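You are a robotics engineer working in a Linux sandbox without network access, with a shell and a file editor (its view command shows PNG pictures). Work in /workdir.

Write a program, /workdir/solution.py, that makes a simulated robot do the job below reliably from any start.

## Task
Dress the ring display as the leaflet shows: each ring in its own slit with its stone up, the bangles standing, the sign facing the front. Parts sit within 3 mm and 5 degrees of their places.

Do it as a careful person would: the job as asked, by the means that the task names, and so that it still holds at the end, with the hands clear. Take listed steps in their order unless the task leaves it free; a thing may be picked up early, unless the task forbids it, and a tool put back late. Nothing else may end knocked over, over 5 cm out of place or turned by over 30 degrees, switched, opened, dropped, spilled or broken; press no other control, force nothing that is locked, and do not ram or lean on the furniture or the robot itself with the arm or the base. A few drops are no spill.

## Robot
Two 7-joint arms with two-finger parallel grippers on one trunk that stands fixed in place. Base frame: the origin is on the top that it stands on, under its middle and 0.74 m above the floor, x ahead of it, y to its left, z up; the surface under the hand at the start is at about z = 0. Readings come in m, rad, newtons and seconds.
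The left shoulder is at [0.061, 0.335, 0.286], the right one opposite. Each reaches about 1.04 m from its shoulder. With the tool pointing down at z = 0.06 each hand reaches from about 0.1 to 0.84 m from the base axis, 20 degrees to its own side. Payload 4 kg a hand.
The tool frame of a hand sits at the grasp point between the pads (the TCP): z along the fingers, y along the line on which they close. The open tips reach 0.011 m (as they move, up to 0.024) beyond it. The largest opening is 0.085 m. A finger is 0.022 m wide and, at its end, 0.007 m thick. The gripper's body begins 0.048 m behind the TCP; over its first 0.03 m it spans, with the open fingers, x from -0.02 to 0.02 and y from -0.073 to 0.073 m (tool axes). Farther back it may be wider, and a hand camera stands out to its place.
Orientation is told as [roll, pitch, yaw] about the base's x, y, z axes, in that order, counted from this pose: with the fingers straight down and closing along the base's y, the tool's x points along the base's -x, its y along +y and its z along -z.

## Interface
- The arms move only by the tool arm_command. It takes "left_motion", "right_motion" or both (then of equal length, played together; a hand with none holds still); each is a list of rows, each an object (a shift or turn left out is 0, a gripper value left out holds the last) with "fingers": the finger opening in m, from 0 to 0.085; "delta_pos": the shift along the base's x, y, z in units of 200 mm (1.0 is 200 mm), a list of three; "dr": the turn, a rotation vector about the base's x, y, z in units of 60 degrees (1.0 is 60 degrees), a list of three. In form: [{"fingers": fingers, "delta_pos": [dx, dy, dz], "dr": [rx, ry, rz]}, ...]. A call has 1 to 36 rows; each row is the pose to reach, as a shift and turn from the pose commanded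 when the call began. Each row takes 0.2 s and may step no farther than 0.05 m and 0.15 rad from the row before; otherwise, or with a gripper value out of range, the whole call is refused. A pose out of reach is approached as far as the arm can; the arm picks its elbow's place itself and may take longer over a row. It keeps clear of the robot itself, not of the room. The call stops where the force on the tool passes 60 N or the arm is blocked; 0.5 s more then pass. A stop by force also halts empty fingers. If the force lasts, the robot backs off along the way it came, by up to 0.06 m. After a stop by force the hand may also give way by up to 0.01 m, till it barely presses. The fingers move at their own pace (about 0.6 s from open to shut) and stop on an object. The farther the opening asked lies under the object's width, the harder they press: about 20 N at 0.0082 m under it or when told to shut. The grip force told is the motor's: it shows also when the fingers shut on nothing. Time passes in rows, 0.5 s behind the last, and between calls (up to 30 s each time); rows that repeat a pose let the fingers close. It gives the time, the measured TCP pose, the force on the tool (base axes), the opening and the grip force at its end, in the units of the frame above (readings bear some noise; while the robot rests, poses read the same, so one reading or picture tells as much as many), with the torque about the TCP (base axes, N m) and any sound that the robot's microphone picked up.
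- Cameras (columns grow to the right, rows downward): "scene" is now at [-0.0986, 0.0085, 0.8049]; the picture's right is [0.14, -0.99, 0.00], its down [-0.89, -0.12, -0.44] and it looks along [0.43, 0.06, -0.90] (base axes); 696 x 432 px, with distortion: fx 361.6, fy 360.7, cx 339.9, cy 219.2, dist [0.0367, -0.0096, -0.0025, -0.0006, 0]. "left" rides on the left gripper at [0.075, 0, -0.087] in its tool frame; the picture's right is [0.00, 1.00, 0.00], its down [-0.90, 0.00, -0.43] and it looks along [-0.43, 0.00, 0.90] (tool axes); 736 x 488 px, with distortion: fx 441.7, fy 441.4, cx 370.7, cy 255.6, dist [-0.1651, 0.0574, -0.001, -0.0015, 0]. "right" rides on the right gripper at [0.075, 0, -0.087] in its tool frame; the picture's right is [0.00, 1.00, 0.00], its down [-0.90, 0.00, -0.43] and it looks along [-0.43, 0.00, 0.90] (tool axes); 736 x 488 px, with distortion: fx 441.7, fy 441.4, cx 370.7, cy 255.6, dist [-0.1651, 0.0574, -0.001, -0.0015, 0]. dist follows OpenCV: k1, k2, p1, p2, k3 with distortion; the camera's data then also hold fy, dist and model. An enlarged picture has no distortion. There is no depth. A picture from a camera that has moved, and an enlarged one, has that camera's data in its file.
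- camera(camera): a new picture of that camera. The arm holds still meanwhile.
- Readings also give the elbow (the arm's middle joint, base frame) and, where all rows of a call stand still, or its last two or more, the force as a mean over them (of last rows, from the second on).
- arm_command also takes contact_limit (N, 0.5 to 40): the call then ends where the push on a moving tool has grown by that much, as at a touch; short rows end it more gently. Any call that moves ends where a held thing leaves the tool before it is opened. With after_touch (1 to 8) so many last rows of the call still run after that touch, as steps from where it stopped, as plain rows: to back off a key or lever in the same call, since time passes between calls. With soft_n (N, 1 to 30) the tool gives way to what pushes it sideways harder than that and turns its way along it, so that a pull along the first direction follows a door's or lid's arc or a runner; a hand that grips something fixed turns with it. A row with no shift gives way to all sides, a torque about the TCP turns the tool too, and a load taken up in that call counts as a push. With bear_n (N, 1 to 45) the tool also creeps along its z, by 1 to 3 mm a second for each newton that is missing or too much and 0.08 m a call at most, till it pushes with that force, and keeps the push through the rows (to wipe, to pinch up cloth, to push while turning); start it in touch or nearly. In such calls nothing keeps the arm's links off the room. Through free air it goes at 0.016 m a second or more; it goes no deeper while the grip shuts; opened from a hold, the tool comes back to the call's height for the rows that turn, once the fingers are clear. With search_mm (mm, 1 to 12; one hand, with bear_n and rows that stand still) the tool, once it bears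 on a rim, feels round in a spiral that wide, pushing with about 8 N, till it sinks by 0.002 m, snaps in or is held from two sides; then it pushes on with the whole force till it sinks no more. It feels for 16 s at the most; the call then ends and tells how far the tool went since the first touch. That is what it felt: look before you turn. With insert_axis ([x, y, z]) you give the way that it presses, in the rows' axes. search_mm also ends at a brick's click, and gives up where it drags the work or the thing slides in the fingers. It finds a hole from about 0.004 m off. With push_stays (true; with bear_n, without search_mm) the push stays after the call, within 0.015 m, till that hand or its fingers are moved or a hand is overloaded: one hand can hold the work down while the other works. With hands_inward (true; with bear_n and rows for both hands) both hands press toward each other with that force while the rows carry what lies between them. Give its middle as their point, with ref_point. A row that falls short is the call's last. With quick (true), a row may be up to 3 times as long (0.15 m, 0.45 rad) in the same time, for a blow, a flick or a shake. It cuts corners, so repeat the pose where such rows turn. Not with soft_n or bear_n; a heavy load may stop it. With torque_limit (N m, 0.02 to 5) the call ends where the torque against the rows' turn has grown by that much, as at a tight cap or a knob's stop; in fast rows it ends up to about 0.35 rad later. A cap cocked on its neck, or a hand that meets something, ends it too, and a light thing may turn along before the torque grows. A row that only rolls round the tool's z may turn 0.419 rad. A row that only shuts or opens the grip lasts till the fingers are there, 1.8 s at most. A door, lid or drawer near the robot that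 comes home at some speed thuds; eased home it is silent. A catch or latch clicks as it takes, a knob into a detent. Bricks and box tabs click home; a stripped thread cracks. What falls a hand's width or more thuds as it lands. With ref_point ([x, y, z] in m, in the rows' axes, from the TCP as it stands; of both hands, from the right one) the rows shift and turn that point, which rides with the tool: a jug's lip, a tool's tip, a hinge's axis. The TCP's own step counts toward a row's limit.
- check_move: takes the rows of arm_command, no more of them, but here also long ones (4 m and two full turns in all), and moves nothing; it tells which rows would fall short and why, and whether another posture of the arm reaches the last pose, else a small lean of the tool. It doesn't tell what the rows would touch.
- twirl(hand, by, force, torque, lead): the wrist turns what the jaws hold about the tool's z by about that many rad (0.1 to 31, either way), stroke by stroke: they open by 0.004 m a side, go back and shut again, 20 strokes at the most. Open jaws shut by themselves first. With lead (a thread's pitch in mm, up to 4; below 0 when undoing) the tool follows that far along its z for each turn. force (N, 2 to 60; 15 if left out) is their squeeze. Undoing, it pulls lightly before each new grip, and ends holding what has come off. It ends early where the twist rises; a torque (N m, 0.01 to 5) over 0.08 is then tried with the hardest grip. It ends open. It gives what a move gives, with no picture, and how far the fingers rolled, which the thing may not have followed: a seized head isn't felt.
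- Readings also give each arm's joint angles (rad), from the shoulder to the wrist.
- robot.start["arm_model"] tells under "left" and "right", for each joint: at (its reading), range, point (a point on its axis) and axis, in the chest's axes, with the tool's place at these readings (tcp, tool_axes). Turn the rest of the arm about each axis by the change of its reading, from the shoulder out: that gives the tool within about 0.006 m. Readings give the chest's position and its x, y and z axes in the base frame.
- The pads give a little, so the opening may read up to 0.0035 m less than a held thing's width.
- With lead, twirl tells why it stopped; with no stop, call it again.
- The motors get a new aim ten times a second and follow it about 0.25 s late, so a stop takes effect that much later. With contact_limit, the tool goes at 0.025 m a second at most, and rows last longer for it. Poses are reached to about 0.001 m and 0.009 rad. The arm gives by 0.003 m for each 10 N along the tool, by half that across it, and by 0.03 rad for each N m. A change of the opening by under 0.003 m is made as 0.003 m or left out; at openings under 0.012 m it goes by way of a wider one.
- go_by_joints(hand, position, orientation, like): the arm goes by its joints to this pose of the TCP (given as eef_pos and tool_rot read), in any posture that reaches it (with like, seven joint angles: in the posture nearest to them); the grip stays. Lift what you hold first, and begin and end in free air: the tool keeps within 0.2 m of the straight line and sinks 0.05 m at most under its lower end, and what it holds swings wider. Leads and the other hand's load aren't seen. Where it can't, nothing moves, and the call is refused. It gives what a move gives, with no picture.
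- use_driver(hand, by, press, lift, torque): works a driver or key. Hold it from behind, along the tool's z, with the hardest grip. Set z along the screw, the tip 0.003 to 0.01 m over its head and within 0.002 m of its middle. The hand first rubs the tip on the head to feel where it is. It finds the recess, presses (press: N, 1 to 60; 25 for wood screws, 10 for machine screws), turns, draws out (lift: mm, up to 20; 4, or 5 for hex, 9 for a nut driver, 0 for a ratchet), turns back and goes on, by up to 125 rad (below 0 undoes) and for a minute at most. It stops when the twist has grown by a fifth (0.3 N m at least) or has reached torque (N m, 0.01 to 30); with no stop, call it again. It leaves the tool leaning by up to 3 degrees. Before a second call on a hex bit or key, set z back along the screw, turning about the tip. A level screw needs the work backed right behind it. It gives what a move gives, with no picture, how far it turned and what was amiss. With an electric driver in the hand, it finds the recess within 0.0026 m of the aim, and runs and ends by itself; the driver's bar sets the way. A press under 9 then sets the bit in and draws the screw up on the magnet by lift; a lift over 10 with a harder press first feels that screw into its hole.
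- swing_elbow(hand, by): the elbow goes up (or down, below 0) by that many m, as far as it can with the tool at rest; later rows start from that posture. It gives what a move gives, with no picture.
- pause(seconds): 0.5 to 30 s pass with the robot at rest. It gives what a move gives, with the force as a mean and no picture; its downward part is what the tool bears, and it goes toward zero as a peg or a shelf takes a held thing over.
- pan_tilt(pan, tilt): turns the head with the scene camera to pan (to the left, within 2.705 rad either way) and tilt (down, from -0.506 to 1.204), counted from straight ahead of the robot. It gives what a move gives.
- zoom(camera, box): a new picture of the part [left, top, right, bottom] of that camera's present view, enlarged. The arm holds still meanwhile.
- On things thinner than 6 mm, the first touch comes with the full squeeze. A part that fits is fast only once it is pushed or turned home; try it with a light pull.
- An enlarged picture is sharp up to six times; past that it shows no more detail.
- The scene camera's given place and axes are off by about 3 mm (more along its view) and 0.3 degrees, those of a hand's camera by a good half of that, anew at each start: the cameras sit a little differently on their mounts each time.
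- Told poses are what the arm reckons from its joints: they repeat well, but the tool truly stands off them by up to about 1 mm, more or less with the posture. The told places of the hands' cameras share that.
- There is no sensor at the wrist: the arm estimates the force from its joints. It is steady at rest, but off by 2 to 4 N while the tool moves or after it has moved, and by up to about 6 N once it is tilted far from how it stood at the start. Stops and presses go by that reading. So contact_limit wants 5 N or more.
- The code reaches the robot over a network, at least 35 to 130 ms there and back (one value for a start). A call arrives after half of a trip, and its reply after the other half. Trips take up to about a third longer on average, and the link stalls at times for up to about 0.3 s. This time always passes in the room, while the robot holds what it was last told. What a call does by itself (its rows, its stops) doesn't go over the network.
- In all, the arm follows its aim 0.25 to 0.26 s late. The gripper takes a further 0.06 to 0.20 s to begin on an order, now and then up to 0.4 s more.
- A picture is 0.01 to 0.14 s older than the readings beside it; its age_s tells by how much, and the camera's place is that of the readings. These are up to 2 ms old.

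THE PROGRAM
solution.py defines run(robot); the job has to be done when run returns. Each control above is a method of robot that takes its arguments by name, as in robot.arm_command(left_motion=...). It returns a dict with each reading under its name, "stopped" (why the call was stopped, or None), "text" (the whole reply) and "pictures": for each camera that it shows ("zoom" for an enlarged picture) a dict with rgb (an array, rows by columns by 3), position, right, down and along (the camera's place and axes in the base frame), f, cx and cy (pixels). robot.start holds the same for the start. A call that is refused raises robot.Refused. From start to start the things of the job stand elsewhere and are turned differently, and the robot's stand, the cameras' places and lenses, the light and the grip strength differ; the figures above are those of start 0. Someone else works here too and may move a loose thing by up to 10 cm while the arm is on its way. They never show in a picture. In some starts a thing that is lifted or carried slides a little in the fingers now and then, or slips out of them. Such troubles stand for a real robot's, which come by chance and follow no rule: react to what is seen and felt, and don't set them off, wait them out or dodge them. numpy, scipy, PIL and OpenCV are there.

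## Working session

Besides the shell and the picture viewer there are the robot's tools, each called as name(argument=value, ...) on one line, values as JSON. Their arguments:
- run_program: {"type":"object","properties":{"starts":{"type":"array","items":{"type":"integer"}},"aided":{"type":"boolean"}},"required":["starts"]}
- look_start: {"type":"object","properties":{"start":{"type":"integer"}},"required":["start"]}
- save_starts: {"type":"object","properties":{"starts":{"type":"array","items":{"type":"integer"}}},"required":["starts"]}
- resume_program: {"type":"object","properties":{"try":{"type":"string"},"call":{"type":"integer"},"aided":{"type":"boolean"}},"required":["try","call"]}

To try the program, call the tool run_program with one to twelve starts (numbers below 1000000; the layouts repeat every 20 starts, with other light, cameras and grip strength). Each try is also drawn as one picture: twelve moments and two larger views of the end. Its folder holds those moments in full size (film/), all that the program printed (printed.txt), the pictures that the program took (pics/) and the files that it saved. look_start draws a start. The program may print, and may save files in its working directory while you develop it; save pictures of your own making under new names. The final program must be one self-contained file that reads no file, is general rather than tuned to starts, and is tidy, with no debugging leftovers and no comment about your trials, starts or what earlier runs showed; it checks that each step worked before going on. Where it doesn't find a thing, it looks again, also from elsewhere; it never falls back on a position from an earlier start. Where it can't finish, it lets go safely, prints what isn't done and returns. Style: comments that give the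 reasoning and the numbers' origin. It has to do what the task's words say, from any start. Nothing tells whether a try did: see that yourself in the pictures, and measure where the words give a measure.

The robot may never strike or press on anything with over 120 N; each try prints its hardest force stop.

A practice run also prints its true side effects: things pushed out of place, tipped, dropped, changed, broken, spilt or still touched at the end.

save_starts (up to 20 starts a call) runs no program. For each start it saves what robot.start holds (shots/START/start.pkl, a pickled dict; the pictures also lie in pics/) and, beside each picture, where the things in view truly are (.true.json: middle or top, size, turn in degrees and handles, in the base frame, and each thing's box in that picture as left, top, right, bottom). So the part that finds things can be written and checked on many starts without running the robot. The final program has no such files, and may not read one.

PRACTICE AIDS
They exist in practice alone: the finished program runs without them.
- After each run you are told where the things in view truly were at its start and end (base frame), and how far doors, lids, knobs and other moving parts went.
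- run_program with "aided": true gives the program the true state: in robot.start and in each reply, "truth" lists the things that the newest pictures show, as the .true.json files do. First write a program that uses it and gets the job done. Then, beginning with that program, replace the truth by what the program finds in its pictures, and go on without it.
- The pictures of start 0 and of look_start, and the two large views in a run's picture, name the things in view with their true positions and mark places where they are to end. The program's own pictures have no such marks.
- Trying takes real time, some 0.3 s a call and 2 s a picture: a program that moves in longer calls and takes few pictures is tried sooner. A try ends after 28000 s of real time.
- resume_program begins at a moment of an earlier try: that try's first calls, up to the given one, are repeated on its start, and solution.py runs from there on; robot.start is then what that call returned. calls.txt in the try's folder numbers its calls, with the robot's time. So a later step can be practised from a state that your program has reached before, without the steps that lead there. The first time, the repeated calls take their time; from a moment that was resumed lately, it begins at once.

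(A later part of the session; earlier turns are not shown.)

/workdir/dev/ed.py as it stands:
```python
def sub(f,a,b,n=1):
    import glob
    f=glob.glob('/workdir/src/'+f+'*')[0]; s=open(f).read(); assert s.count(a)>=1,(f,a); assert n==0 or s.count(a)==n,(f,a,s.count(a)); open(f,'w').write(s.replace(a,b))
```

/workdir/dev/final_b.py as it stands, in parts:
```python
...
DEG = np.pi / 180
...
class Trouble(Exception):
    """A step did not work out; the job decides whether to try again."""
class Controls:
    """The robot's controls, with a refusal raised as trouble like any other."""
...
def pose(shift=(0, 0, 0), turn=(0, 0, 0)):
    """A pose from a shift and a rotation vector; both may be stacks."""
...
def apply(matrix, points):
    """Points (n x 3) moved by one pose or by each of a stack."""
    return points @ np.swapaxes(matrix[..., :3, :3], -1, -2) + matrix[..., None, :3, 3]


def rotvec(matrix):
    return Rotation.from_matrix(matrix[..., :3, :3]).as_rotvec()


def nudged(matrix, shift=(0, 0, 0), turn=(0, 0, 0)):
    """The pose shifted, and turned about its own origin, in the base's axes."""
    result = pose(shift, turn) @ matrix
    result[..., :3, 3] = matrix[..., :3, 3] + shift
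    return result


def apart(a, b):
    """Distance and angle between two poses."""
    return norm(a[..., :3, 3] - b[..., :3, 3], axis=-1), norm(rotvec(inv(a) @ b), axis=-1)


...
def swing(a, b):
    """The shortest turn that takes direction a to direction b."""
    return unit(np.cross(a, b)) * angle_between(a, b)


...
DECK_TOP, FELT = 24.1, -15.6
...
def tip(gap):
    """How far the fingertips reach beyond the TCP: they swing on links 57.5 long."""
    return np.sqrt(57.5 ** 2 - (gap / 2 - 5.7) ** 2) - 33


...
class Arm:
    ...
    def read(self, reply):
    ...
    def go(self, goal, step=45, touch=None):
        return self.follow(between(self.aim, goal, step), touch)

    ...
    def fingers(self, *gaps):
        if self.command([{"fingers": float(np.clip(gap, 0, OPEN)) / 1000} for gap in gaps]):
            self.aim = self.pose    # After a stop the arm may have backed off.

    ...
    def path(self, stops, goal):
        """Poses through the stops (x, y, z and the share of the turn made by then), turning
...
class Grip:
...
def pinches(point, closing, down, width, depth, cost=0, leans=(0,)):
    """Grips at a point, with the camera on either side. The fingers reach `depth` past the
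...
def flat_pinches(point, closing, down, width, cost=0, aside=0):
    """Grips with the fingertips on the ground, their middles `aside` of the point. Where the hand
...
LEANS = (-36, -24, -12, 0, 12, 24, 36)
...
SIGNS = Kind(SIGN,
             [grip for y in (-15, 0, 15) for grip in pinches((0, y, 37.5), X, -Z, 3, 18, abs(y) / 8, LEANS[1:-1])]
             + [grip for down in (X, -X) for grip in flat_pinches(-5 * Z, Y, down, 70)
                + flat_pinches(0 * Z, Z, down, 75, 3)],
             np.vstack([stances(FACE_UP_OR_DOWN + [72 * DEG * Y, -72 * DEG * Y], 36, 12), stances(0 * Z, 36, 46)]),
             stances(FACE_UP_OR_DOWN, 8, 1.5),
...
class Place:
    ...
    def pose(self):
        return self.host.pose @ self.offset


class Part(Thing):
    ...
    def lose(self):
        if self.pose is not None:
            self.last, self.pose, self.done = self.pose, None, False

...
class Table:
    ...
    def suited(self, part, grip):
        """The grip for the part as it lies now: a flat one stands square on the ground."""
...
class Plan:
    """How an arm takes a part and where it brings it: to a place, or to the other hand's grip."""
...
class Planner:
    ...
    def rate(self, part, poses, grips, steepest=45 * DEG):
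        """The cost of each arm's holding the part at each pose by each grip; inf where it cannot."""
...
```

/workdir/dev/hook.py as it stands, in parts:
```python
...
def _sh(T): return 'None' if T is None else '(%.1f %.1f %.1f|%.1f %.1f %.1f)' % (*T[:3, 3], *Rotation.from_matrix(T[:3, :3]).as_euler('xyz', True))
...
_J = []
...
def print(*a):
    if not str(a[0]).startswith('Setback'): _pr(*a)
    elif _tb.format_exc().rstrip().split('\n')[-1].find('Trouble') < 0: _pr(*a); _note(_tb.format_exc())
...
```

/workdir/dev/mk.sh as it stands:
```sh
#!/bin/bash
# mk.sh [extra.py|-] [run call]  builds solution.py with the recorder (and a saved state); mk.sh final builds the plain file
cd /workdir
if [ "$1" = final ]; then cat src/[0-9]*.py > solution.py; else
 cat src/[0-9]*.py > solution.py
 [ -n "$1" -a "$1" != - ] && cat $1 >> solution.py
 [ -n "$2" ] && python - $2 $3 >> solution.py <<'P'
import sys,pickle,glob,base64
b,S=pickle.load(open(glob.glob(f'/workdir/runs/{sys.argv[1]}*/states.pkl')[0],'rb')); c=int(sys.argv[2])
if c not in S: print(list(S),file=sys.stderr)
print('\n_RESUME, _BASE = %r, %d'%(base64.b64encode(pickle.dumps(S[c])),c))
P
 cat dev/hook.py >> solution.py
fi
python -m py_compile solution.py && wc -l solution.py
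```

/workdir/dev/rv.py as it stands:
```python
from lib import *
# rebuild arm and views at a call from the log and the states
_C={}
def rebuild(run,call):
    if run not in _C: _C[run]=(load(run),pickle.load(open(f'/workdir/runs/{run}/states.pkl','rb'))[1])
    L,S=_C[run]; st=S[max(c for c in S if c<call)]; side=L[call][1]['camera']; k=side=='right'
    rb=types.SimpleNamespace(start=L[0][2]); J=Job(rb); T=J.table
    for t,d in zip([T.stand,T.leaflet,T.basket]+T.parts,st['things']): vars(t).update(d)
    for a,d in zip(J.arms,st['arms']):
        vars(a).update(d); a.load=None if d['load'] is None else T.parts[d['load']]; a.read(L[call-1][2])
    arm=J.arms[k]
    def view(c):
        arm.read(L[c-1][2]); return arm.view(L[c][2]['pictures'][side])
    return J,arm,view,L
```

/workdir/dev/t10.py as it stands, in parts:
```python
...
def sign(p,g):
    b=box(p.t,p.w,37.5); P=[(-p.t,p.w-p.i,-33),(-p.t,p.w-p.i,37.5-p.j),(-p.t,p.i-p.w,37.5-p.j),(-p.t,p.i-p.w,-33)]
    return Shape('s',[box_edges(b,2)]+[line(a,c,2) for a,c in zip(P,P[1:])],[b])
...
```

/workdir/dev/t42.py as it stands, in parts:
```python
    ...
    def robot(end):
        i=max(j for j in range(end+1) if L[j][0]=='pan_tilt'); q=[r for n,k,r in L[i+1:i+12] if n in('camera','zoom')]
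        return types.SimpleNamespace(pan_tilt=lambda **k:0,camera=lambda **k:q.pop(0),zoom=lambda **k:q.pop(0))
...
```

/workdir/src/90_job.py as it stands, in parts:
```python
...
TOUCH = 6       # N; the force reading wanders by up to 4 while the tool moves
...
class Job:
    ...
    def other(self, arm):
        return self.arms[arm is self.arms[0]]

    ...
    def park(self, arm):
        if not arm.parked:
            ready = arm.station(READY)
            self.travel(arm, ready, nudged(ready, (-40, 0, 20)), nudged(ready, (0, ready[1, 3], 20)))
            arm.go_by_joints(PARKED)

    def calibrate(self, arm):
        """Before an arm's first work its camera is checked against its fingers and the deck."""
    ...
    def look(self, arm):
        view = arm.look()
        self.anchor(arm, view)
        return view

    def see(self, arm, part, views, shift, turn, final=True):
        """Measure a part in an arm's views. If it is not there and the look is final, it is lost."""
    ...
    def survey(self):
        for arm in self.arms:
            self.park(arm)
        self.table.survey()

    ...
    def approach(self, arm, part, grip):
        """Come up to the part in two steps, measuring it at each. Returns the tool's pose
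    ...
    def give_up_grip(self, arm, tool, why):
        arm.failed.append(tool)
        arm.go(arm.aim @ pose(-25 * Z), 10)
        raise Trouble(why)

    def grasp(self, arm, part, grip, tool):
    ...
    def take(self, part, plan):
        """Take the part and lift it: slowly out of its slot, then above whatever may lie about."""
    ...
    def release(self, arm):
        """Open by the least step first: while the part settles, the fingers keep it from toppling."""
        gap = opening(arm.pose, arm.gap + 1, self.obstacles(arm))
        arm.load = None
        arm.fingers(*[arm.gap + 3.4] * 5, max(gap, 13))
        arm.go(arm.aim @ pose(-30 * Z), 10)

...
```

```bash
cd /workdir && cat > dev/x4.py <<'E'

# ---- development only: all but the sign count as done
_RESUME, _TMAX = "none", 5000
_init = Table.__init__
def _i(self, robot):
    _init(self, robot)
    self.stand.pose = pose((268, 0, DECK_TOP))
    for p in self.parts[:-1]: p.pose = p.place.pose; p.done = True
Table.__init__ = _i
_V = [0]; _LOG = []
def _tips(a): return apply(a.pose, np.array([[0, s * (a.gap / 2 + 3), tip(a.gap)] for s in (1, -1)]))[:, 2].mean()
def _grasp(self, arm, part, grip, tool):
    over, squeeze, stepped = _V[0]
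    gap = arm.gap; w = grip.width
    arm.go(tool @ pose((tip(w) - tip(gap) + 2.5) * Z), 2, TOUCH)
    ground = arm.pose @ pose(tip(arm.gap) * Z)
    say = ['g%.1f' % ground[2, 3]]
    def at(g): return nudged(arm.aim, (ground[2, 3] + over + tip(g) - arm.aim[2, 3]) * Z)
    if stepped:
        arm.go(at(w + 3.2)); arm.fingers(w + 3.2); say.append('%.1f@%.1f' % (arm.gap, _tips(arm)))
    arm.go(at(w)); say.append('z%.1f' % (arm.pose[2, 3] - tip(w)))
    if stepped == 2:
        arm.fingers(w, w); say.append('%.1f@%.1f' % (arm.gap, _tips(arm)))
    arm.fingers(w - squeeze if squeeze else 0)
    r = arm.robot.pause(seconds=0.5); arm.read(r)
    say.append('%.1f@%.1f N%.0f' % (arm.gap, _tips(arm), r[arm.side + '_finger_force']))
    _LOG.append(' '.join(say))
    if not w - 2.5 < arm.gap < w + 2:
        arm.fingers(gap)
        self.give_up_grip(arm, tool, "noshut")
    hold, meant = inv(arm.pose) @ part.pose, inv(tool) @ part.pose
    arm.hold = nudged(hold, (meant - hold)[1, 3] * Y, swing(hold[:3, :3] @ meant[1, :3], Y))
    arm.load, arm.shut_at, part.daring = part, arm.gap, 0
Job.grasp = _grasp
VARIANTS = [(0.4, 4, 0), (0.4, 0, 2), (0.4, 4, 2), (0.0, 3.2, 2), (1.0, 4, 1), (0.4, 6, 2)]
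def experiment(robot):
    J = Job(Controls(robot)); _J.append(J); T = J.table; sign = T.parts[-1]
    J.survey()
    for a in J.arms: J.calibrate(a)
    for i in range(24):
        _V[0] = VARIANTS[i % len(VARIANTS)]; _LOG.clear(); rep = i // len(VARIANTS); w = (70, 70, 70, 75)[rep]
        try:
            if sign.pose is None: J.survey()
            for a in J.arms: a.failed = []
            grips = [g for g in (T.suited(sign, g) for g in sign.kind.grips if g.flat) if g.width == w and g.cost < 3.1 and abs(g.sole[0, 3]) < 1]
            taking = J.planner.rate(sign, sign.pose[None], grips)[:, 0] + [[50 * (rep % 2)], [25]]
            k, g = np.unravel_index(taking.argmin(), taking.shape); arm = J.arms[k]
            J.take(sign, Plan(arm, grips[g], None, 0))
            here = arm.aim
            def check(s):
                if arm.gap < w - 2: arm.load = None; sign.lose(); raise Trouble('lost ' + s)
            check('lift')
            arm.go(nudged(here, (0, 0, 40)), 20); arm.go(nudged(here, (0, 0, 40), (0.5, 0, 0)), 20); check('x'); arm.go(nudged(here, (0, 0, 40), (0, 0.5, 0)), 20); arm.go(here, 20); check('y')
            arm.go(nudged(here, -45 * Z), 3, TOUCH); J.release(arm); res = 'OK'
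        except Trouble as e: res = str(e)
        print(_V[0], arm.side[0], w, res, *_LOG)
E
dev/mk.sh dev/x4.py
```

```text
2167 solution.py
```

resume_program(try="runs/035_start130", call=669, aided=true)

```text
start 130: the program ran to its end; ended at 1624 s after 644 calls; force stops 0; side effects: none; picture: runs/038_start130/film.png
truly, at the start (base frame, m): empty ring frame middle [0.163, 0.175, 0.018], turned -97.0 degrees; slotted ring pad middle [0.396, 0.19, 0.018], turned -14.0 degrees; empty ring frame middle [0.357, 0.369, 0.016], turned 134.0 degrees; slotted ring pad middle [0.235, 0.344, 0.018], turned 164.0 degrees; white pearl cocktail ring middle [0.219, -0.25, 0.03], turned -90.0 degrees; pink cocktail ring middle [0.191, -0.185, 0.029], turned -90.0 degrees; red cocktail ring middle [0.275, -0.25, 0.029], turned -90.0 degrees; orange cocktail ring middle [0.247, -0.185, 0.029], turned -90.0 degrees; blue cocktail ring middle [0.191, -0.25, 0.029], turned -90.0 degrees; green cocktail ring middle [0.275, -0.185, 0.029], turned -90.0 degrees; purple cocktail ring middle [0.247, -0.25, 0.029], turned -90.0 degrees; black cocktail ring middle [0.219, -0.185, 0.029], turned -90.0 degrees; slotted bangle block middle [0.364, -0.294, 0.022], turned 1.0 degrees; round gold display bangle middle [0.369, -0.205, 0.045], turned -90.0 degrees; round silver display bangle middle [0.331, -0.205, 0.045], turned -90.0 degrees; new season sign middle [0.385, 0.04, 0.047], turned -90.0 degrees
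truly, at the end (base frame, m): empty ring frame middle [0.254, 0.083, 0.03], turned 90.0 degrees; slotted ring pad middle [0.255, 0.083, 0.033], turned 90.0 degrees; empty ring frame middle [0.254, 0.016, 0.03], turned 90.0 degrees; slotted ring pad middle [0.254, 0.016, 0.033], turned 91.0 degrees; white pearl cocktail ring middle [0.286, 0.082, 0.047], turned 91.0 degrees; pink cocktail ring middle [0.265, 0.083, 0.046], turned 91.0 degrees; red cocktail ring middle [0.244, 0.083, 0.046], turned 90.0 degrees; orange cocktail ring middle [0.223, 0.083, 0.046], turned -90.0 degrees; green cocktail ring middle [0.265, 0.016, 0.046], turned 92.0 degrees; purple cocktail ring middle [0.244, 0.015, 0.046], turned 91.0 degrees; black cocktail ring middle [0.222, 0.016, 0.046], turned -89.0 degrees; slotted bangle block middle [0.255, -0.069, 0.033], turned 90.0 degrees; round gold display bangle middle [0.239, -0.069, 0.064], turned -90.0 degrees; round silver display bangle middle [0.271, -0.069, 0.064], turned -90.0 degrees; new season sign middle [0.33, 0.193, 0.011], turned -99.0 degrees; display deck middle [0.268, 0.0, 0.023], turned -90.0 degrees
(0.4, 4, 0) l 70 the sign slipped out of the fingers g8.5 z8.7 70.0@9.0 N12
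(0.4, 0, 2) l 70 the sign slipped out of the fingers g8.7 73.6@9.4 z9.3 70.4@9.4 70.0@9.5 N29
(0.4, 4, 2) l 70 the sign slipped out of the fingers g8.9 73.2@9.3 z9.6 70.4@9.9 67.7@11.0 N4
(0.0, 3.2, 2) l 70 the sign slipped out of the fingers g8.8 73.6@8.8 z8.5 70.4@8.7 70.0@8.8 N8
(1.0, 4, 1) l 70 the sign slipped out of the fingers g8.8 73.6@9.7 z9.8 67.7@11.0 N5
(0.4, 6, 2) l 70 noshut g8.7 74.0@9.3 z9.4 70.0@9.6 66.4@11.1 N6
(0.4, 4, 0) r 70 noshut g8.4 z7.8 66.0@11.1 N4
(0.4, 0, 2) r 70 the sign slipped out of the fingers g8.3 73.2@8.4 z8.2 70.0@8.3 70.0@8.6 N29
(0.4, 4, 2) r 70 the sign slipped out of the fingers g8.5 73.6@9.3 z9.3 70.8@9.5 70.0@9.5 N10
(0.0, 3.2, 2) r 70 noshut g8.5 73.6@9.2 z9.2 70.8@9.4 67.2@11.1 N2
(1.0, 4, 1) r 70 noshut g8.4 73.6@9.6 z9.5 65.2@11.3 N3
(0.4, 6, 2) r 70 the right arm stopped short: out of reach
(0.4, 4, 0) l 70 the sign slipped out of the fingers g8.8 z9.5 67.7@10.6 N4
(0.4, 0, 2) l 70 noshut g8.8 73.2@9.5 z8.6 70.4@9.8 44.4@10.5 N24
(0.4, 4, 2) l 70 the sign is not where it was
(0.0, 3.2, 2) l 70 the sign slipped out of the fingers g8.7 74.0@9.2 z8.5 70.0@8.8 70.0@9.0 N10
(1.0, 4, 1) l 70 the sign slipped out of the fingers g8.5 73.2@9.8 z9.8 67.7@10.8 N4
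(0.4, 6, 2) l 70 the sign slipped out of the fingers g8.3 73.2@9.1 z8.8 70.0@8.8 70.0@9.0 N15
(0.4, 4, 0) r 75 noshut g8.4 z9.0 72.1@10.7 N2
(0.4, 0, 2) r 75 OK g8.4 78.4@8.9 z8.8 75.2@8.9 74.8@9.1 N29
(0.4, 4, 2) r 75 the sign slipped out of the fingers g8.3 78.4@8.4 z8.6 75.2@8.6 74.8@8.8 N11
(0.0, 3.2, 2) r 75 the sign slipped out of the fingers g8.6 78.4@8.7 z8.7 75.2@8.9 74.8@8.9 N7
(1.0, 4, 1) r 75 noshut g8.3 78.8@9.6 z9.5 71.6@10.9 N2
(0.4, 6, 2) r 75 noshut g8.6 78.8@9.0 z8.9 74.8@9.2 69.6@10.8 N1
```

```bash
cd /workdir && for d in runs/02[2-9]* runs/03[0-5]*; do f=$d/printed.txt; [ -f $d/events.txt ] && f=$d/events.txt; s=$(grep -o "the [a-z ]* slipped out" $f | sed 's/ slipped out//; s/the //' | tr '\n' ','); echo -n "$(basename $d | sed 's/_start/:/')[$s] "; done; echo; cat src/20_shapes.py
```

```text
022:0[] 022:21[] 022:22[] 022:23[] 023:0[pearl ring,] 023:21[] 023:22[] 024:40[frame,] 024:41[silver bangle,] 024:42[] 025:43[pearl ring,] 025:44[] 025:45[] 025:46[] 025:47[block,block,] 025:48[] 025:49[] 025:54[] 026:50[] 026:51[] 026:52[] 026:53[] 026:55[] 026:56[] 026:57[] 026:58[] 026:59[] 026:65[] 026:66[] 026:67[pearl ring,] 027:58[] 028:68[block,] 028:69[] 028:70[silver bangle,] 028:71[] 028:72[] 028:73[sign,] 028:74[] 028:80[] 028:81[] 028:82[] 028:83[] 028:84[] 029:100[] 029:101[] 029:102[] 029:103[] 029:104[] 029:105[] 029:114[] 029:115[] 029:116[] 029:117[block,] 029:118[] 029:119[] 030:118[] 031:119[] 032:102[] 033:104[] 034:106[block,gold bangle,] 034:107[] 034:108[] 034:109[] 034:110[] 034:111[] 034:112[] 034:113[] 034:124[] 034:125[sign,] 034:134[] 034:137[] 035:108[] 035:121[] 035:128[purple ring,silver bangle,] 035:129[] 035:130[pad,green ring,sign,sign,sign,] 035:135[] 035:136[] 035:139[] 035:144[] 035:145[] 035:148[pad,] 035:154[] 
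# ---------------------------------------------------------------- shapes

class Shape:
    """A thing's edges, for finding it, and its solid boxes, for keeping clear of it.

    An edge point has a place, a direction and, where the edge is the outline of a
    rounded rod, the two half axes of the rod's section and the side that it lies on.
    The tinted points are those whose colour tells the thing from others of its shape.
    """

    def __init__(self, edges, solids, pockets=(), opaque=None, tinted=()):
        self.edges, self.tinted = np.vstack(edges), np.reshape(tinted, (-1, 3))
        self.points, self.tangents, self.axis_a, self.axis_b = np.split(self.edges, 4, axis=1)
        self.pockets = np.reshape(pockets, (-1, 2, 3))
        self.opaque = np.reshape(solids if opaque is None else opaque, (-1, 2, 3))
        # A recess takes a finger, and light. A slot is too narrow for either.
        self.recesses = self.pockets[np.ptp(self.pockets, axis=1)[:, :2].min(1) > 22]
        for recess in self.recesses:
            solids = [slab for solid in solids for slab in carved(solid, recess)]
        self.solids = np.array(solids)
        self.bounds = np.array([self.solids[:, 0].min(0), self.solids[:, 1].max(0)])
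        self.radius = norm(corners(self.bounds), axis=1).max()

    def outline(self, eyes):
        """The edge points as seen from each eye, and the normals of their planes of sight."""
        planes = unit(np.cross(self.tangents, self.points - eyes))
        a, b = (np.sum(planes * axis, -1, keepdims=True) for axis in (self.axis_a, self.axis_b))
        return self.points + (a * self.axis_a + b * self.axis_b) / (np.hypot(a, b) + 1e-9), planes

    def hides(self, points, eyes, own=False):
        """Which points the shape covers from the eyes. What stands in a slot is lost in its shadow."""
        if not len(self.opaque):
            return np.zeros(points.shape[:-1], bool)
        ways = unit(eyes - points)
        free = np.zeros(points.shape[:-1] + (1,))
        hollows = self.pockets if own else self.recesses
        if len(hollows):
            enter, leave = ray_spans(points, ways, hollows + [[-0.2], [0.2]])
            free = np.where((enter <= 0) & (leave > 0), leave, 0).max(-1, keepdims=True)
        enter, leave = ray_spans(points, ways, self.opaque + ([[0.15], [-0.15]] if own else 0))
        return (leave > np.maximum(enter, free)).any(-1)


def line(a, b, spacing, rod=0):
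    """Edge points along a straight edge, or along the left-hand outline of a rod of that radius."""
    a, b = np.array(a, float), np.array(b, float)
    count = max(round(norm(b - a) / spacing), 2)
    along = unit(b - a)
    first = unit(np.cross(along, Z if abs(along[2]) < 0.9 else X))
    points = a + (b - a) * (np.arange(count)[:, None] + 0.5) / count
    return np.hstack([points, np.tile([*along, *rod * first, *rod * np.cross(along, first)], (count, 1))])


def rim(a_box, spacing, level=1):
    """The four edges round a box's top, or with level 0 round its bottom."""
    (x0, y0, _), (x1, y1, _) = a_box
    ring = [(x, y, a_box[level, 2]) for x, y in ((x0, y0), (x1, y0), (x1, y1), (x0, y1), (x0, y0))]
    return np.vstack([line(a, b, spacing) for a, b in zip(ring, ring[1:])])


def box_edges(a_box, spacing):
    uprights = [line((x, y, a_box[0, 2]), (x, y, a_box[1, 2]), spacing)
                for x in a_box[:, 0] for y in a_box[:, 1]]
    # The foot is often lost in its own shadow, so it gets fewer points.
    return np.vstack([rim(a_box, spacing), rim(a_box, 2 * spacing, 0)] + uprights)


def hoop(centre, normal, radius, count, radial, axial, sides=(1, -1)):
    """Both outlines of a round band whose section has these half widths."""
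    first = unit(np.cross(normal, Y))
    angles = np.linspace(0, 2 * np.pi, count, endpoint=False)[:, None]
    out = np.cos(angles) * first + np.sin(angles) * np.cross(normal, first)
    return np.vstack([np.hstack([centre + radius * out, side * np.cross(normal, out), radial * out,
                                 np.tile(axial * normal, (count, 1))]) for side in sides])


def slotted(body, slots, spacing, lined=False, tinted=()):
    """A box with slots in its top. A lined slot has a rolled lip along either side."""
    edges = [box_edges(body, spacing)] + [rim(slot, spacing) for slot in slots]
    for (x0, y0, _), (x1, y1, top) in slots if lined else ():
        edges += [line((x1 - 2, y0 + 2, top - 1.4), (x1 - 2, y1 - 2, top - 1.4), 0.7 * spacing, 1),
                  line((x0 + 2, y1 - 2, top - 1.4), (x0 + 2, y0 + 2, top - 1.4), 0.7 * spacing, 1)]
    return Shape(edges, [body], slots, tinted=tinted)


def joined(*shapes):
    return Shape([shape.edges for shape in shapes], np.vstack([shape.opaque for shape in shapes]),
                 np.vstack([shape.pockets for shape in shapes]))


def row_of(xs, x, y, z):
    return np.array([box(x, y, z) + (centre, 0, 0) for centre in xs])


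# All sizes were measured in close pictures of the things. As a part sits on the deck,
# its x points to the back and its z up.
SLITS = (-31.5, -10.5, 10.5, 31.5)
BANGLE_SLOTS = (-16, 16)
FRAME_HOLLOW = box(46.8, 20.3, (-5.5, 9.1))
FRAME = Shape([box_edges(box(48.9, 22.35, (-9.5, 9.1)), 6), rim(FRAME_HOLLOW, 6), rim(FRAME_HOLLOW, 8, 0)],
              [box(48.9, 22.35, (-9.5, 9.1))], [FRAME_HOLLOW], tinted=grid((-25, 0, 25), (-8, 0, 8), [-5.5]))
PAD = slotted(box(46, 19.5, 9), row_of(SLITS, 5.25, 12.6, (-2, 9)), 6, True, grid((-41, 0, 41), (-14, 0, 14), [9]))
BLOCK = slotted(box(35, 29, 13), row_of(BANGLE_SLOTS, 6.6, 26.1, (-2, 13)), 6, True,
                grid((-29, 0, 29), (-18, 0, 18), [13]))
CARD = box(1.5, 35, 37.5)
SIGN = Shape([box_edges(CARD, 4), line((-1.5, -31.4, 33.9), (-1.5, 31.4, 33.9), 4)]     # the printed border
             + [line((-1.5, y, -25), (-1.5, y, 33.9), 4) for y in (-31.4, 31.4)]
             # Seen edge on, only the short edges tell where it is.
             + [line((-1, y, z), (1, y, z), 0.4) for y in (-35, 35) for z in (-37.5, 37.5)], [CARD],
             tinted=grid([-1.5], (-25, 0, 25), (-18, 29)))
BANGLE = Shape([hoop(0, X, 29.7, 70, 1, 3)] + [line(-1.5 * end, 1.5 * end, 0.4, 30.7) for end in (X, -X)],
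               [box(3, 30.7, 13), box(3, 23, 23), box(3, 13, 30.7)],
               opaque=(), tinted=hoop(0, X, 30, 24, 0, 0, (1,))[:, :3])
BAND = hoop(0, X, 9.4, 32, 0.85, 1.3)
BAND_BOXES = [box(1.6, 10.3, 5), box(1.6, 8, 8), box(1.6, 5, 10.3)]
RING = Shape([BAND, hoop(13.2 * Z, Z, 5, 30, 0.8, 0.9, (-1,)), hoop(13.9 * Z, Z, 4.65, 22, 0, 0, (1,))],
             BAND_BOXES + [box(5.7, 5.7, (11, 16.6))],
             opaque=[box(3.7, 1.5, (11.5, 13.6)), box(1.5, 3.7, (11.5, 13.6)), box(2.8, 2.8, (11.5, 13.6))],
             tinted=np.vstack([hoop(15.8 * Z, Z, 1.4, 5, 0, 0, (1,)), hoop(14.8 * Z, Z, 3.3, 10, 0, 0, (1,))])[:, :3])
PEARL_RING = Shape([BAND] + [hoop(13.9 * Z, normal, 0, 16, 4.8, 4.8, (1,)) for normal in (X, Z)],
                   BAND_BOXES + [box(4.8, 4.8, (9.1, 18.7))], opaque=[box(2.5, 2.5, (11.4, 16.4))],
                   tinted=hoop(15 * Z, Z, 1.8, 7, 0, 0, (1,))[:, :3])

# The deck and the holders stand fixed on a felt board. The origin is the middle of the deck's top.
DECK_TOP, FELT = 24.1, -15.6
FRAME_RECESSES = [box(50, 23.5, (-5, 0)) + (-14, y, 0) for y in (83, 16)]
BLOCK_RECESS = box(36, 30, (-5, 0)) + (-14, -68, 0)
RECESSES = FRAME_RECESSES + [BLOCK_RECESS]
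SOCKET = np.array([52, -68, 0])
DECK = joined(Shape([box_edges(box(75, 125, (FELT, 0)), 12)]
                    + [rim(recess, 8, level) for recess in RECESSES for level in (0, 1)],
                    [box(75, 125, (FELT, 0))], RECESSES),
              slotted(box(8, 42, (0, 11)) + SOCKET, [box(2.05, 35.85, (1, 11)) + SOCKET], 7))
BOARD = box((-100, 140), 350, (-DECK_TOP, FELT))
RING_HOLDERS, HOLDER_SLITS = np.array([(-35, -185, 0), (-35, -250, 0)]), (-42, -14, 14, 42)
BANGLE_HOLDER, HOLDER_SLOTS = np.array([82, -205, 0]), (-19, 19)
SIGN_HOLDER = np.array([115, 40, 0])
STAND = joined(DECK,
               Shape([rim(BOARD - Z, 20), rim(box((-94, 134), 344, (FELT, FELT)), 20)], [BOARD]),
               *[slotted(box(56, 18, (FELT, 0)) + holder, row_of(HOLDER_SLITS, 5.5, 12.7, (-11, 0)) + holder, 14)
                 for holder in RING_HOLDERS],
               slotted(box(38, 30, (FELT, 2)) + BANGLE_HOLDER,
                       row_of(HOLDER_SLOTS, 5.75, 26.1, (-12, 2)) + BANGLE_HOLDER, 14),
               slotted(box(8, 42, (FELT, -5.5)) + SIGN_HOLDER, [box(2.05, 35.85, (-15, -5.5)) + SIGN_HOLDER], 14))

# Two more things to keep clear of: the leaflet, known by the grid of its panels, and a basket.
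LEAFLET = Shape([line((0, -202, z), (0, 202, z), 12) for z in (7.6, 95, 183, 271)]
                + [line((0, y, 0), (0, y, 271), 12) for y in (-210, -202, 0, 202, 210)]
                + [line((0, -210, 0), (0, 210, 0), 12)], [box((0, 60), 212, (0, 303))], opaque=())
BASKET = Shape([line((-110, y, z), (110, y, z), 10) for y, z in ((117, 84), (113, 0), (-117, 84), (-113, 0))]
               + [line((x, -90, z), (x, 90, z), 10) for x, z in ((142, 84), (137, 0), (-142, 84), (-137, 0))],
               [box(146, 121, (0, 95))], opaque=[box(132, 108, (0, 80))])
```

View /workdir/runs/035_start130/film.png

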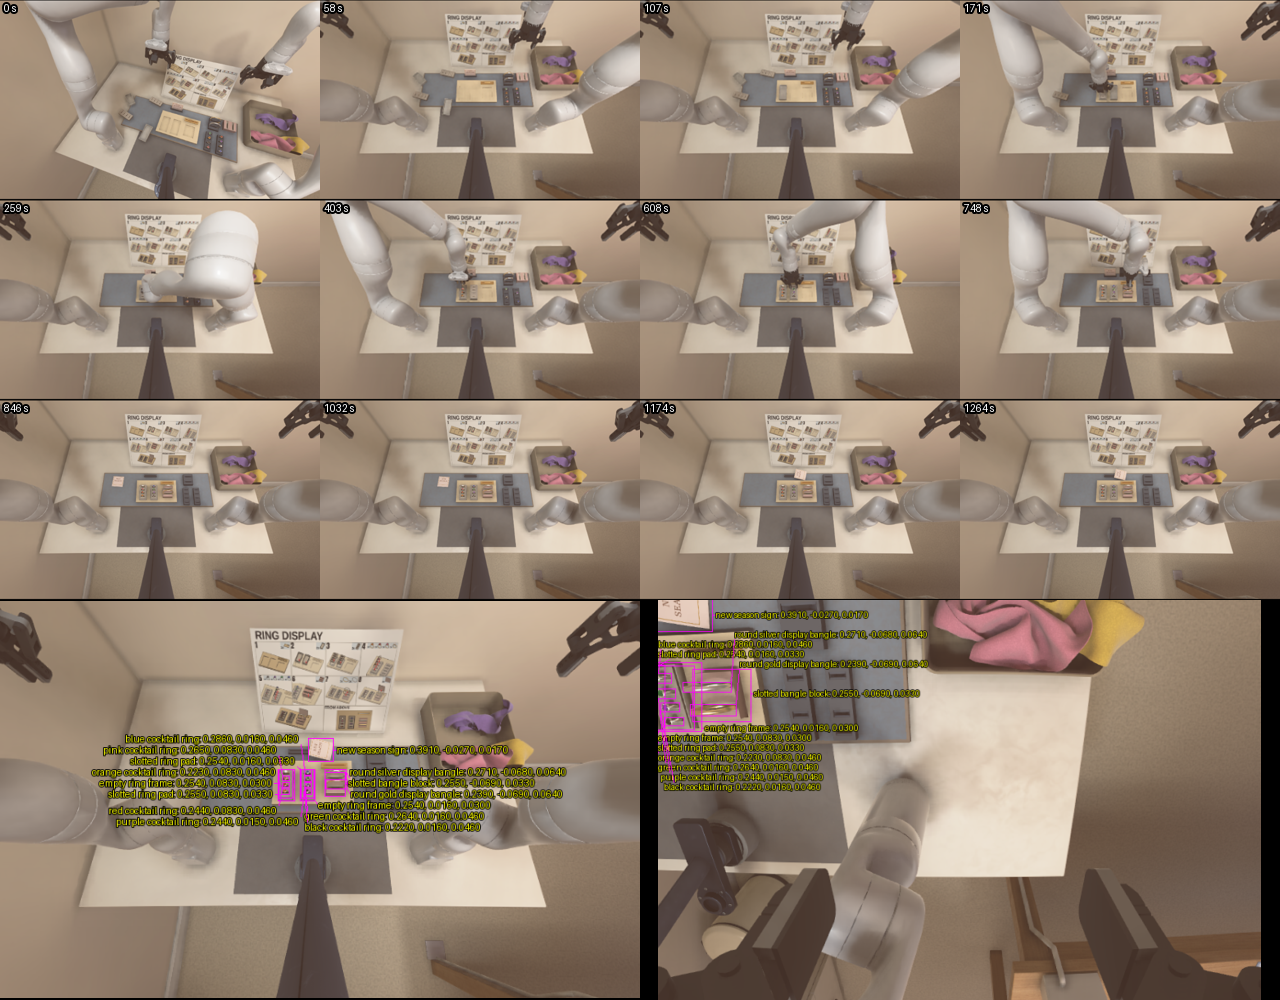

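```bash
cd /workdir && python - <<'E'
s=open('dev/x4.py').read()
head=s[:s.index('_V = [0]')]
body='''_LOG = []; _SQ = [0]
def _low(a, grip): return (a.pose @ grip.sole)[2, 3]
def _grasp(self, arm, part, grip, tool):
    gap = arm.gap; w = grip.width
    arm.go(tool @ pose((tip(w) - tip(gap) - 3) * Z), 2, TOUCH)
    if not arm.go(nudged(arm.aim, -5.5 * Z), 2, TOUCH) and _DEEP[0]:
        arm.go(tool)
    else:
        ground = (arm.pose @ pose((tip(arm.gap) - tip(w)) * Z) @ grip.sole)[2, 3]
        def at(g): return nudged(tool, (ground + 0.1 - (tool @ grip.sole)[2, 3]) * Z) @ pose((tip(w) - tip(g)) * Z)
        arm.go(at(w + 3.2)); arm.fingers(w + 3.2); arm.go(at(w)); _LOG.append('g%.1f z%.1f' % (ground, _low(arm, grip)))
        arm.fingers(w, w)
    arm.fingers(_SQ[0] and w - _SQ[0])
    _LOG.append('%.1f@%.1f' % (arm.gap, _low(arm, grip)))
    if not w - 2.5 < arm.gap < w + 2 and not _SQ[0]:
        arm.fingers(gap)
        self.give_up_grip(arm, tool, "noshut")
    hold, meant = inv(arm.pose) @ part.pose, inv(tool) @ part.pose
    arm.hold = nudged(hold, (meant - hold)[1, 3] * Y, swing(hold[:3, :3] @ meant[1, :3], Y))
    arm.load, arm.shut_at, part.daring = part, arm.gap, 0
Job.grasp = _grasp
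_DEEP = [0]
def _grips(w, lean, off=0):
    out = []
    for down in (X, -X):
        closing = Y if w == 70 else Z
        sole = pose((-7.5 * np.sign(lean), 0, tip(w) - 3.5), -lean * DEG * Y) @ pose(3.5 * Z)
        for o in {off, -off}:
            out += [Grip(g.tool @ pose(tip(w) * Z) @ inv(sole), w, 0, sole) for g in pinches(o * np.cross(closing, X), closing, down, w, 0)]
    return out
def experiment(robot):
    J = Job(Controls(robot)); _J.append(J); T = J.table; sign = T.parts[-1]
    J.survey()
    for a in J.arms: J.calibrate(a)
    def pick(grips):
        if sign.pose is None: J.survey()
        for a in J.arms: a.failed = []
        grips = [T.suited(sign, g) for g in grips]
        taking = J.planner.rate(sign, sign.pose[None], grips, 62 * DEG)[:, 0] + [g.cost + (_DEEP[0] * (sign.pose @ g.tool)[2, 3] * 5) for g in grips] + [[0], [8]]
        if np.isinf(taking).all(): raise Trouble('no grip')
        k, g = np.unravel_index(taking.argmin(), taking.shape)
        return J.arms[k], grips[g]
    def trial(w, lean, off=0):
        _LOG.clear(); arm = J.arms[0]
        try:
            arm, grip = pick(_grips(w, lean, off))
            J.take(sign, Plan(arm, grip, None, 0))
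            here = arm.aim
            def check(s):
                if arm.gap < w - 2: arm.load = None; sign.lose(); raise Trouble('lost ' + s)
            check('lift')
            arm.go(nudged(here, (0, 0, 20), (0.2, 0, 0)), 20); check('x'); arm.read(arm.robot.pause(seconds=25)); arm.go(here, 20); check('wait')
            arm.go(nudged(here, -45 * Z), 3, TOUCH); J.release(arm); res = 'OK'
        except Trouble as e: res = str(e)[:40]
        print(w, lean, off, arm.side[0], res, *_LOG)
    for w, lean in [(75, 0), (70, 0), (75, 0), (70, 30), (70, -30), (75, 0), (70, 45), (70, -45), (75, 30), (70, 55), (75, 0), (75, 45)]:
        trial(w, lean)
    # drag to the left edge
    for k in range(3):
        try:
            _SQ[0] = 3.2; _DEEP[0] = 0
            arm, grip = pick(_grips(70, 0)); J.park(J.other(arm)); _LOG.clear()
            J.grasp(arm, sign, grip, J.approach(arm, sign, grip))
            goal = min([nudged(pose(((330, 343), (300, 250), (400, 260))[k] + (sign.pose[2, 3],)) @ r, -r[2, 3] * Z) for r in SIGNS.rests[:: 1] if abs(r[:3, 1] @ X) > 0.99 or abs(r[:3, 1] @ Y) > 0.99], key=lambda p: apart(p, sign.pose)[1])
            if k == 1: goal = nudged(goal, 0 * Z, 0.5 * Z)
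            way = nudged(arm.aim, (goal - sign.pose)[:3, 3] * (1, 1, 0), rotvec(goal @ inv(sign.pose)) * Z)
            arm.load = None; arm.go(way, 8); g = arm.gap; arm.load = sign; arm.read(arm.robot.pause(seconds=0.5)); J.release(arm); before = sign.pose
            J.see(arm, sign, [arm.look()], 3, 5 * DEG)
            print('drag', *_LOG, g, _sh(goal), _sh(inv(before) @ sign.pose))
        except Trouble as e: print('drag', e)
        _SQ[0] = 0; _DEEP[0] = 1
        if k != 1:
            for _ in range(3):
                try:
                    if sign.pose is None: J.survey()
                    trial(70 if (abs(sign.pose[0, 1]) > 0.7) == (k == 0) else 75, 0, 22)
                except Trouble as e: print(e)
'''
open('dev/x5.py','w').write(head+body)
E
dev/mk.sh dev/x5.py
```

```text
2197 solution.py
```

resume_program(try="runs/035_start130", call=669, aided=true)

```text
start 130: the program ran to its end; ended at 1852 s after 526 calls; force stops 0; side effects: none; picture: runs/039_start130/film.png
truly, at the start (base frame, m): empty ring frame middle [0.163, 0.175, 0.018], turned -97.0 degrees; slotted ring pad middle [0.396, 0.19, 0.018], turned -14.0 degrees; empty ring frame middle [0.357, 0.369, 0.016], turned 134.0 degrees; slotted ring pad middle [0.235, 0.344, 0.018], turned 164.0 degrees; white pearl cocktail ring middle [0.219, -0.25, 0.03], turned -90.0 degrees; pink cocktail ring middle [0.191, -0.185, 0.029], turned -90.0 degrees; red cocktail ring middle [0.275, -0.25, 0.029], turned -90.0 degrees; orange cocktail ring middle [0.247, -0.185, 0.029], turned -90.0 degrees; blue cocktail ring middle [0.191, -0.25, 0.029], turned -90.0 degrees; green cocktail ring middle [0.275, -0.185, 0.029], turned -90.0 degrees; purple cocktail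 ring middle [0.247, -0.25, 0.029], turned -90.0 degrees; black cocktail ring middle [0.219, -0.185, 0.029], turned -90.0 degrees; slotted bangle block middle [0.364, -0.294, 0.022], turned 1.0 degrees; round gold display bangle middle [0.369, -0.205, 0.045], turned -90.0 degrees; round silver display bangle middle [0.331, -0.205, 0.045], turned -90.0 degrees; new season sign middle [0.385, 0.04, 0.047], turned -90.0 degrees
truly, at the end (base frame, m): empty ring frame middle [0.254, 0.083, 0.03], turned 90.0 degrees; slotted ring pad middle [0.255, 0.083, 0.033], turned 90.0 degrees; empty ring frame middle [0.254, 0.016, 0.03], turned 90.0 degrees; slotted ring pad middle [0.254, 0.016, 0.033], turned 91.0 degrees; pink cocktail ring middle [0.265, 0.083, 0.046], turned 91.0 degrees; red cocktail ring middle [0.244, 0.083, 0.046], turned 90.0 degrees; orange cocktail ring middle [0.223, 0.083, 0.046], turned -90.0 degrees; blue cocktail ring middle [0.286, 0.016, 0.046], turned 91.0 degrees; green cocktail ring middle [0.264, 0.016, 0.046], turned 92.0 degrees; purple cocktail ring middle [0.244, 0.015, 0.046], turned 91.0 degrees; black cocktail ring middle [0.222, 0.016, 0.046], turned -89.0 degrees; slotted bangle block middle [0.255, -0.069, 0.033], turned 90.0 degrees; round gold display bangle middle [0.239, -0.069, 0.064], turned -90.0 degrees; round silver display bangle middle [0.271, -0.068, 0.064], turned -90.0 degrees; new season sign middle [0.372, 0.255, 0.011], turned -94.0 degrees; display deck middle [0.268, 0.0, 0.023], turned -90.0 degrees
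75 0 0 l OK g8.7 z8.8 74.8@9.2
70 0 0 l the sign slipped out of the fingers g8.2 z8.4 70.0@8.6
75 0 0 l OK g8.0 z8.3 74.8@8.8
70 30 0 r OK g9.8 z10.3 70.0@10.5
70 -30 0 l OK g9.6 z10.0 70.0@10.1
75 0 0 l OK g8.5 z8.5 74.8@8.8
70 45 0 l no grip
70 -45 0 l the sign slipped out of the fingers g9.8 z9.9 70.0@10.1
75 30 0 r OK g9.7 z9.8 74.8@10.7
70 55 0 l no grip
75 0 0 l OK g8.0 z8.0 74.8@8.8
75 45 0 r OK g9.9 z9.5 74.8@10.9
solution.py:2193: UserWarning: Gimbal lock detected. Setting third angle to zero since it is not possible to uniquely determine all angles.
  try: _run(_REC)
drag g8.3 z8.6 70.0@8.7 70.0 (330.0 343.0 9.7|-180.0 90.0 0.0) (0.4 -0.1 -4.6|-0.2 -0.3 -0.1)
75 0 22 l OK 74.8@0.9
75 0 22 l OK 74.8@0.9
75 0 22 l OK g-0.4 z-0.8 74.8@-0.3
drag g8.0 z8.5 70.0@8.7 70.0 (300.0 250.0 10.0|151.4 90.0 0.0) (-0.0 -0.3 -15.2|0.0 0.2 -0.4)
drag the left arm stopped short: out of reach
70 0 22 l the sign is not where it was
70 0 22 l the sign slipped out of the fingers g8.5 z8.4 70.0@8.7
70 0 22 l the sign slipped out of the fingers 70.0@9.3
```

```bash
cd /workdir && python - <<'E'
import sys; sys.path.insert(0,'dev')
from ed import sub
sub('60', """             [grip for y in (-15, 0, 15) for grip in pinches((0, y, 37.5), X, -Z, 3, 18, abs(y) / 8, LEANS[1:-1])]
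             + [grip for down in (X, -X) for grip in flat_pinches(-5 * Z, Y, down, 70)
                + flat_pinches(0 * Z, Z, down, 75, 3)],
""", """             [grip for y in (-23, -15, 0, 15, 23)
              for grip in pinches((0, y, 37.5), X, -Z, 3, 18, abs(y) / 8, LEANS[1:-1])]
             # Lying flat, it holds better by its top and foot than by its sides. Taken off its
             # middle, it leaves room for the other hand.
             + [grip for down in (X, -X) for off in (-21, 0, 21) for grip in
                flat_pinches(off * Y, Z, down, 75, 3 * (not off)) + flat_pinches(off * Z, Y, down, 70, 9)],
""")
sub('70', """        height = max(part.pose[2, 3] - 9, *[self.ground(finger + 4 * Z, part) + 0.5 for finger in fingers])
        sole = nudged(sole, (height - sole[2, 3]) * Z, swing(sole[:3, 2], -Z))
        cost = grip.cost if height < part.pose[2, 3] + 1 else np.inf
""", """        level = fingers[:, 2].min()
        height = max(level - 7, *[self.ground(finger + 4 * Z, part) + 0.5 for finger in fingers])
        sole = nudged(sole, (height - sole[2, 3]) * Z, swing(sole[:3, 2], -Z))
        # The fingertips are rounded, so the farther down they reach past an edge, the surer they hold.
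        cost = grip.cost + max(height - level + 4, 0) if height < level + 2 else np.inf
""")
E
cat dev/t58.py | head -40; cat dev/lib.py | head -30; cat dev/base.py | head -30
```

```text
from rv import *
import rv,glob,re,os
R=[]
for d in sorted(glob.glob('/workdir/runs/028*')+glob.glob('/workdir/runs/026*')):
    run=os.path.basename(d)
    for l in open(d+'/events.txt'):
        m=re.match(r' *(\d+) +[\d.]+ +see (frame|block|pad) \((.*?)\|(.*?)\)',l)
        if m:
            c=int(m[1]); J,arm,view,L=rebuild(run,c); p=next(p for p in J.table.parts if p.sort==m[2])
            at=pose(np.array(m[3].split(),float),np.array(m[4].split(),float)*DEG); v=view(c)
            R.append((match(v,p.shape,at,np.ones(3))-max(p.match(v,at)+0.1,0.7),run,c,p.sort,p.bare(v,at)))
    rv._C.clear()
R.sort(reverse=True); print(len(R),[(round(float(r[0]),2),)+r[1:] for r in R[:4]])
import glob,pickle,time,sys,json,types
import numpy as np
SRC=''.join(open(f).read() for f in sorted(glob.glob('/workdir/src/[0-9]*.py')))
exec(compile(SRC,'src','exec'),globals())
np.set_printoptions(precision=2,suppress=True,linewidth=180)
def draw(view,items,s=2,crop=None,blur=1,others=(),size=None):
    im=view.rgb[...,::-1].copy(); im[view.usable==0]=im[view.usable==0]//2+np.uint8([40,0,0])
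    allu=[]
    marks=[]
    for shape,T in items:
        sg=Sighting(view,shape,T[None],others); sup=sg.measure(T[None],blur)[0][0]
        P,_=shape.outline(apply(inv(T),view.eye[None])[None]); u=view.project(apply(T,P[0])); allu.append(u)
        marks+=[(a,b) for a,b,c in zip(u,sup,sg.seen[0]) if c]
    x0=y0=0
    if crop:
        u=np.vstack(allu); c=(u.min(0)+u.max(0))/2; h=max((u.max(0)-u.min(0)).max()/2+crop,10); x0,y0=c-h; s=(size or 480)/(2*h)
        im=cv2.warpAffine(im,np.array([[s,0,(.5-x0)*s-.5],[0,s,(.5-y0)*s-.5]]),(size or 480,)*2,flags=cv2.INTER_CUBIC)
    else: im=cv2.resize(im,None,fx=s,fy=s,interpolation=cv2.INTER_CUBIC)
    for a,b in marks:
        cv2.circle(im,tuple(int(x) for x in ((a-(x0,y0)+.5)*s-.5)*16),20,(0,int(255*min(1,b*1.5)),int(255*min(1,2*(1-b)))),-1,16,4)
    return im
def mont(ims,cols,out='/workdir/v/a.png',labels=None):
    ims=list(ims); h=max(i.shape[0] for i in ims); w=max(i.shape[1] for i in ims)
    ims=[cv2.copyMakeBorder(i,0,h-i.shape[0],0,w-i.shape[1],0) for i in ims]
    for i,l in zip(ims,labels or []): cv2.putText(i,str(l),(3,14),0,.5,(0,255,255),1)
    while len(ims)%cols: ims.append(ims[0]*0)
    cv2.imwrite(out,np.vstack([np.hstack(ims[i:i+cols]) for i in range(0,len(ims),cols)]))
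def show(T): return np.r_[T[:3,3],rotvec(T)/DEG]
def load(run):
    f=open(glob.glob(f'/workdir/runs/{run}/log.pkl*')[0],'rb'); L=pickle.load(f)
import numpy as np, cv2, json, pickle
from scipy.spatial.transform import Rotation as Rot
np.set_printoptions(precision=1,suppress=True,linewidth=200)
R0=np.diag([-1.,1.,-1.]); D=np.pi/180
def rot(rpy): return Rot.from_euler('xyz',rpy).as_matrix()@R0
tip=lambda g:.011+np.sqrt(.0575**2-(g/2-.0057)**2)-.044
LOG=[]
class Arm:
    def __init__(s,robot,side):
        s.robot=robot; s.side=side; s.read(robot.start)
    def read(s,r):
        s.last=r
        s.p=np.array(r[s.side+'_eef_pos']); s.rpy=np.array(r[s.side+'_tool_rot']); s.R=rot(s.rpy); s.gap=r[s.side+'_finger_gap']
        s.F=np.array(r[s.side+'_wrist_force']); s.q=r[s.side+'_joint angles']; s.grip=r[s.side+'_finger_force']
    def go(s,p=None,R=None,fingers=None,step=.04,hold=0,**kw):
        p=s.p if p is None else np.array(p,float); R=s.R if R is None else R
        for _ in range(5):
            d=p-s.p; w=Rot.from_matrix(R@s.R.T).as_rotvec()
            n=max(1,int(np.ceil(max(np.linalg.norm(d)/step,np.linalg.norm(w)/.14))))
            m=min(n,36-hold)
            rows=[dict(delta_pos=(d*k/n/.2).tolist(),dr=(w*k/n/(np.pi/3)).tolist()) for k in list(range(1,m+1))+[m]*hold]
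            if fingers is not None:
                for r in rows: r['fingers']=fingers
            r=s.robot.arm_command(**{s.side+'_motion':rows},**kw); s.read(r)
            extra={k:v for k,v in r.items() if not k.startswith(('left_','right_','chest','head','text','truth','pictures','time','stopped')) and 'joints allow' not in k}
            if extra: print('  extra',extra)
            if r['stopped']: print('  stopped',r['stopped'][:110]); return r
            if m==n: return r
    def exact(s,p,R=None,n=3):
        for _ in range(n):
```

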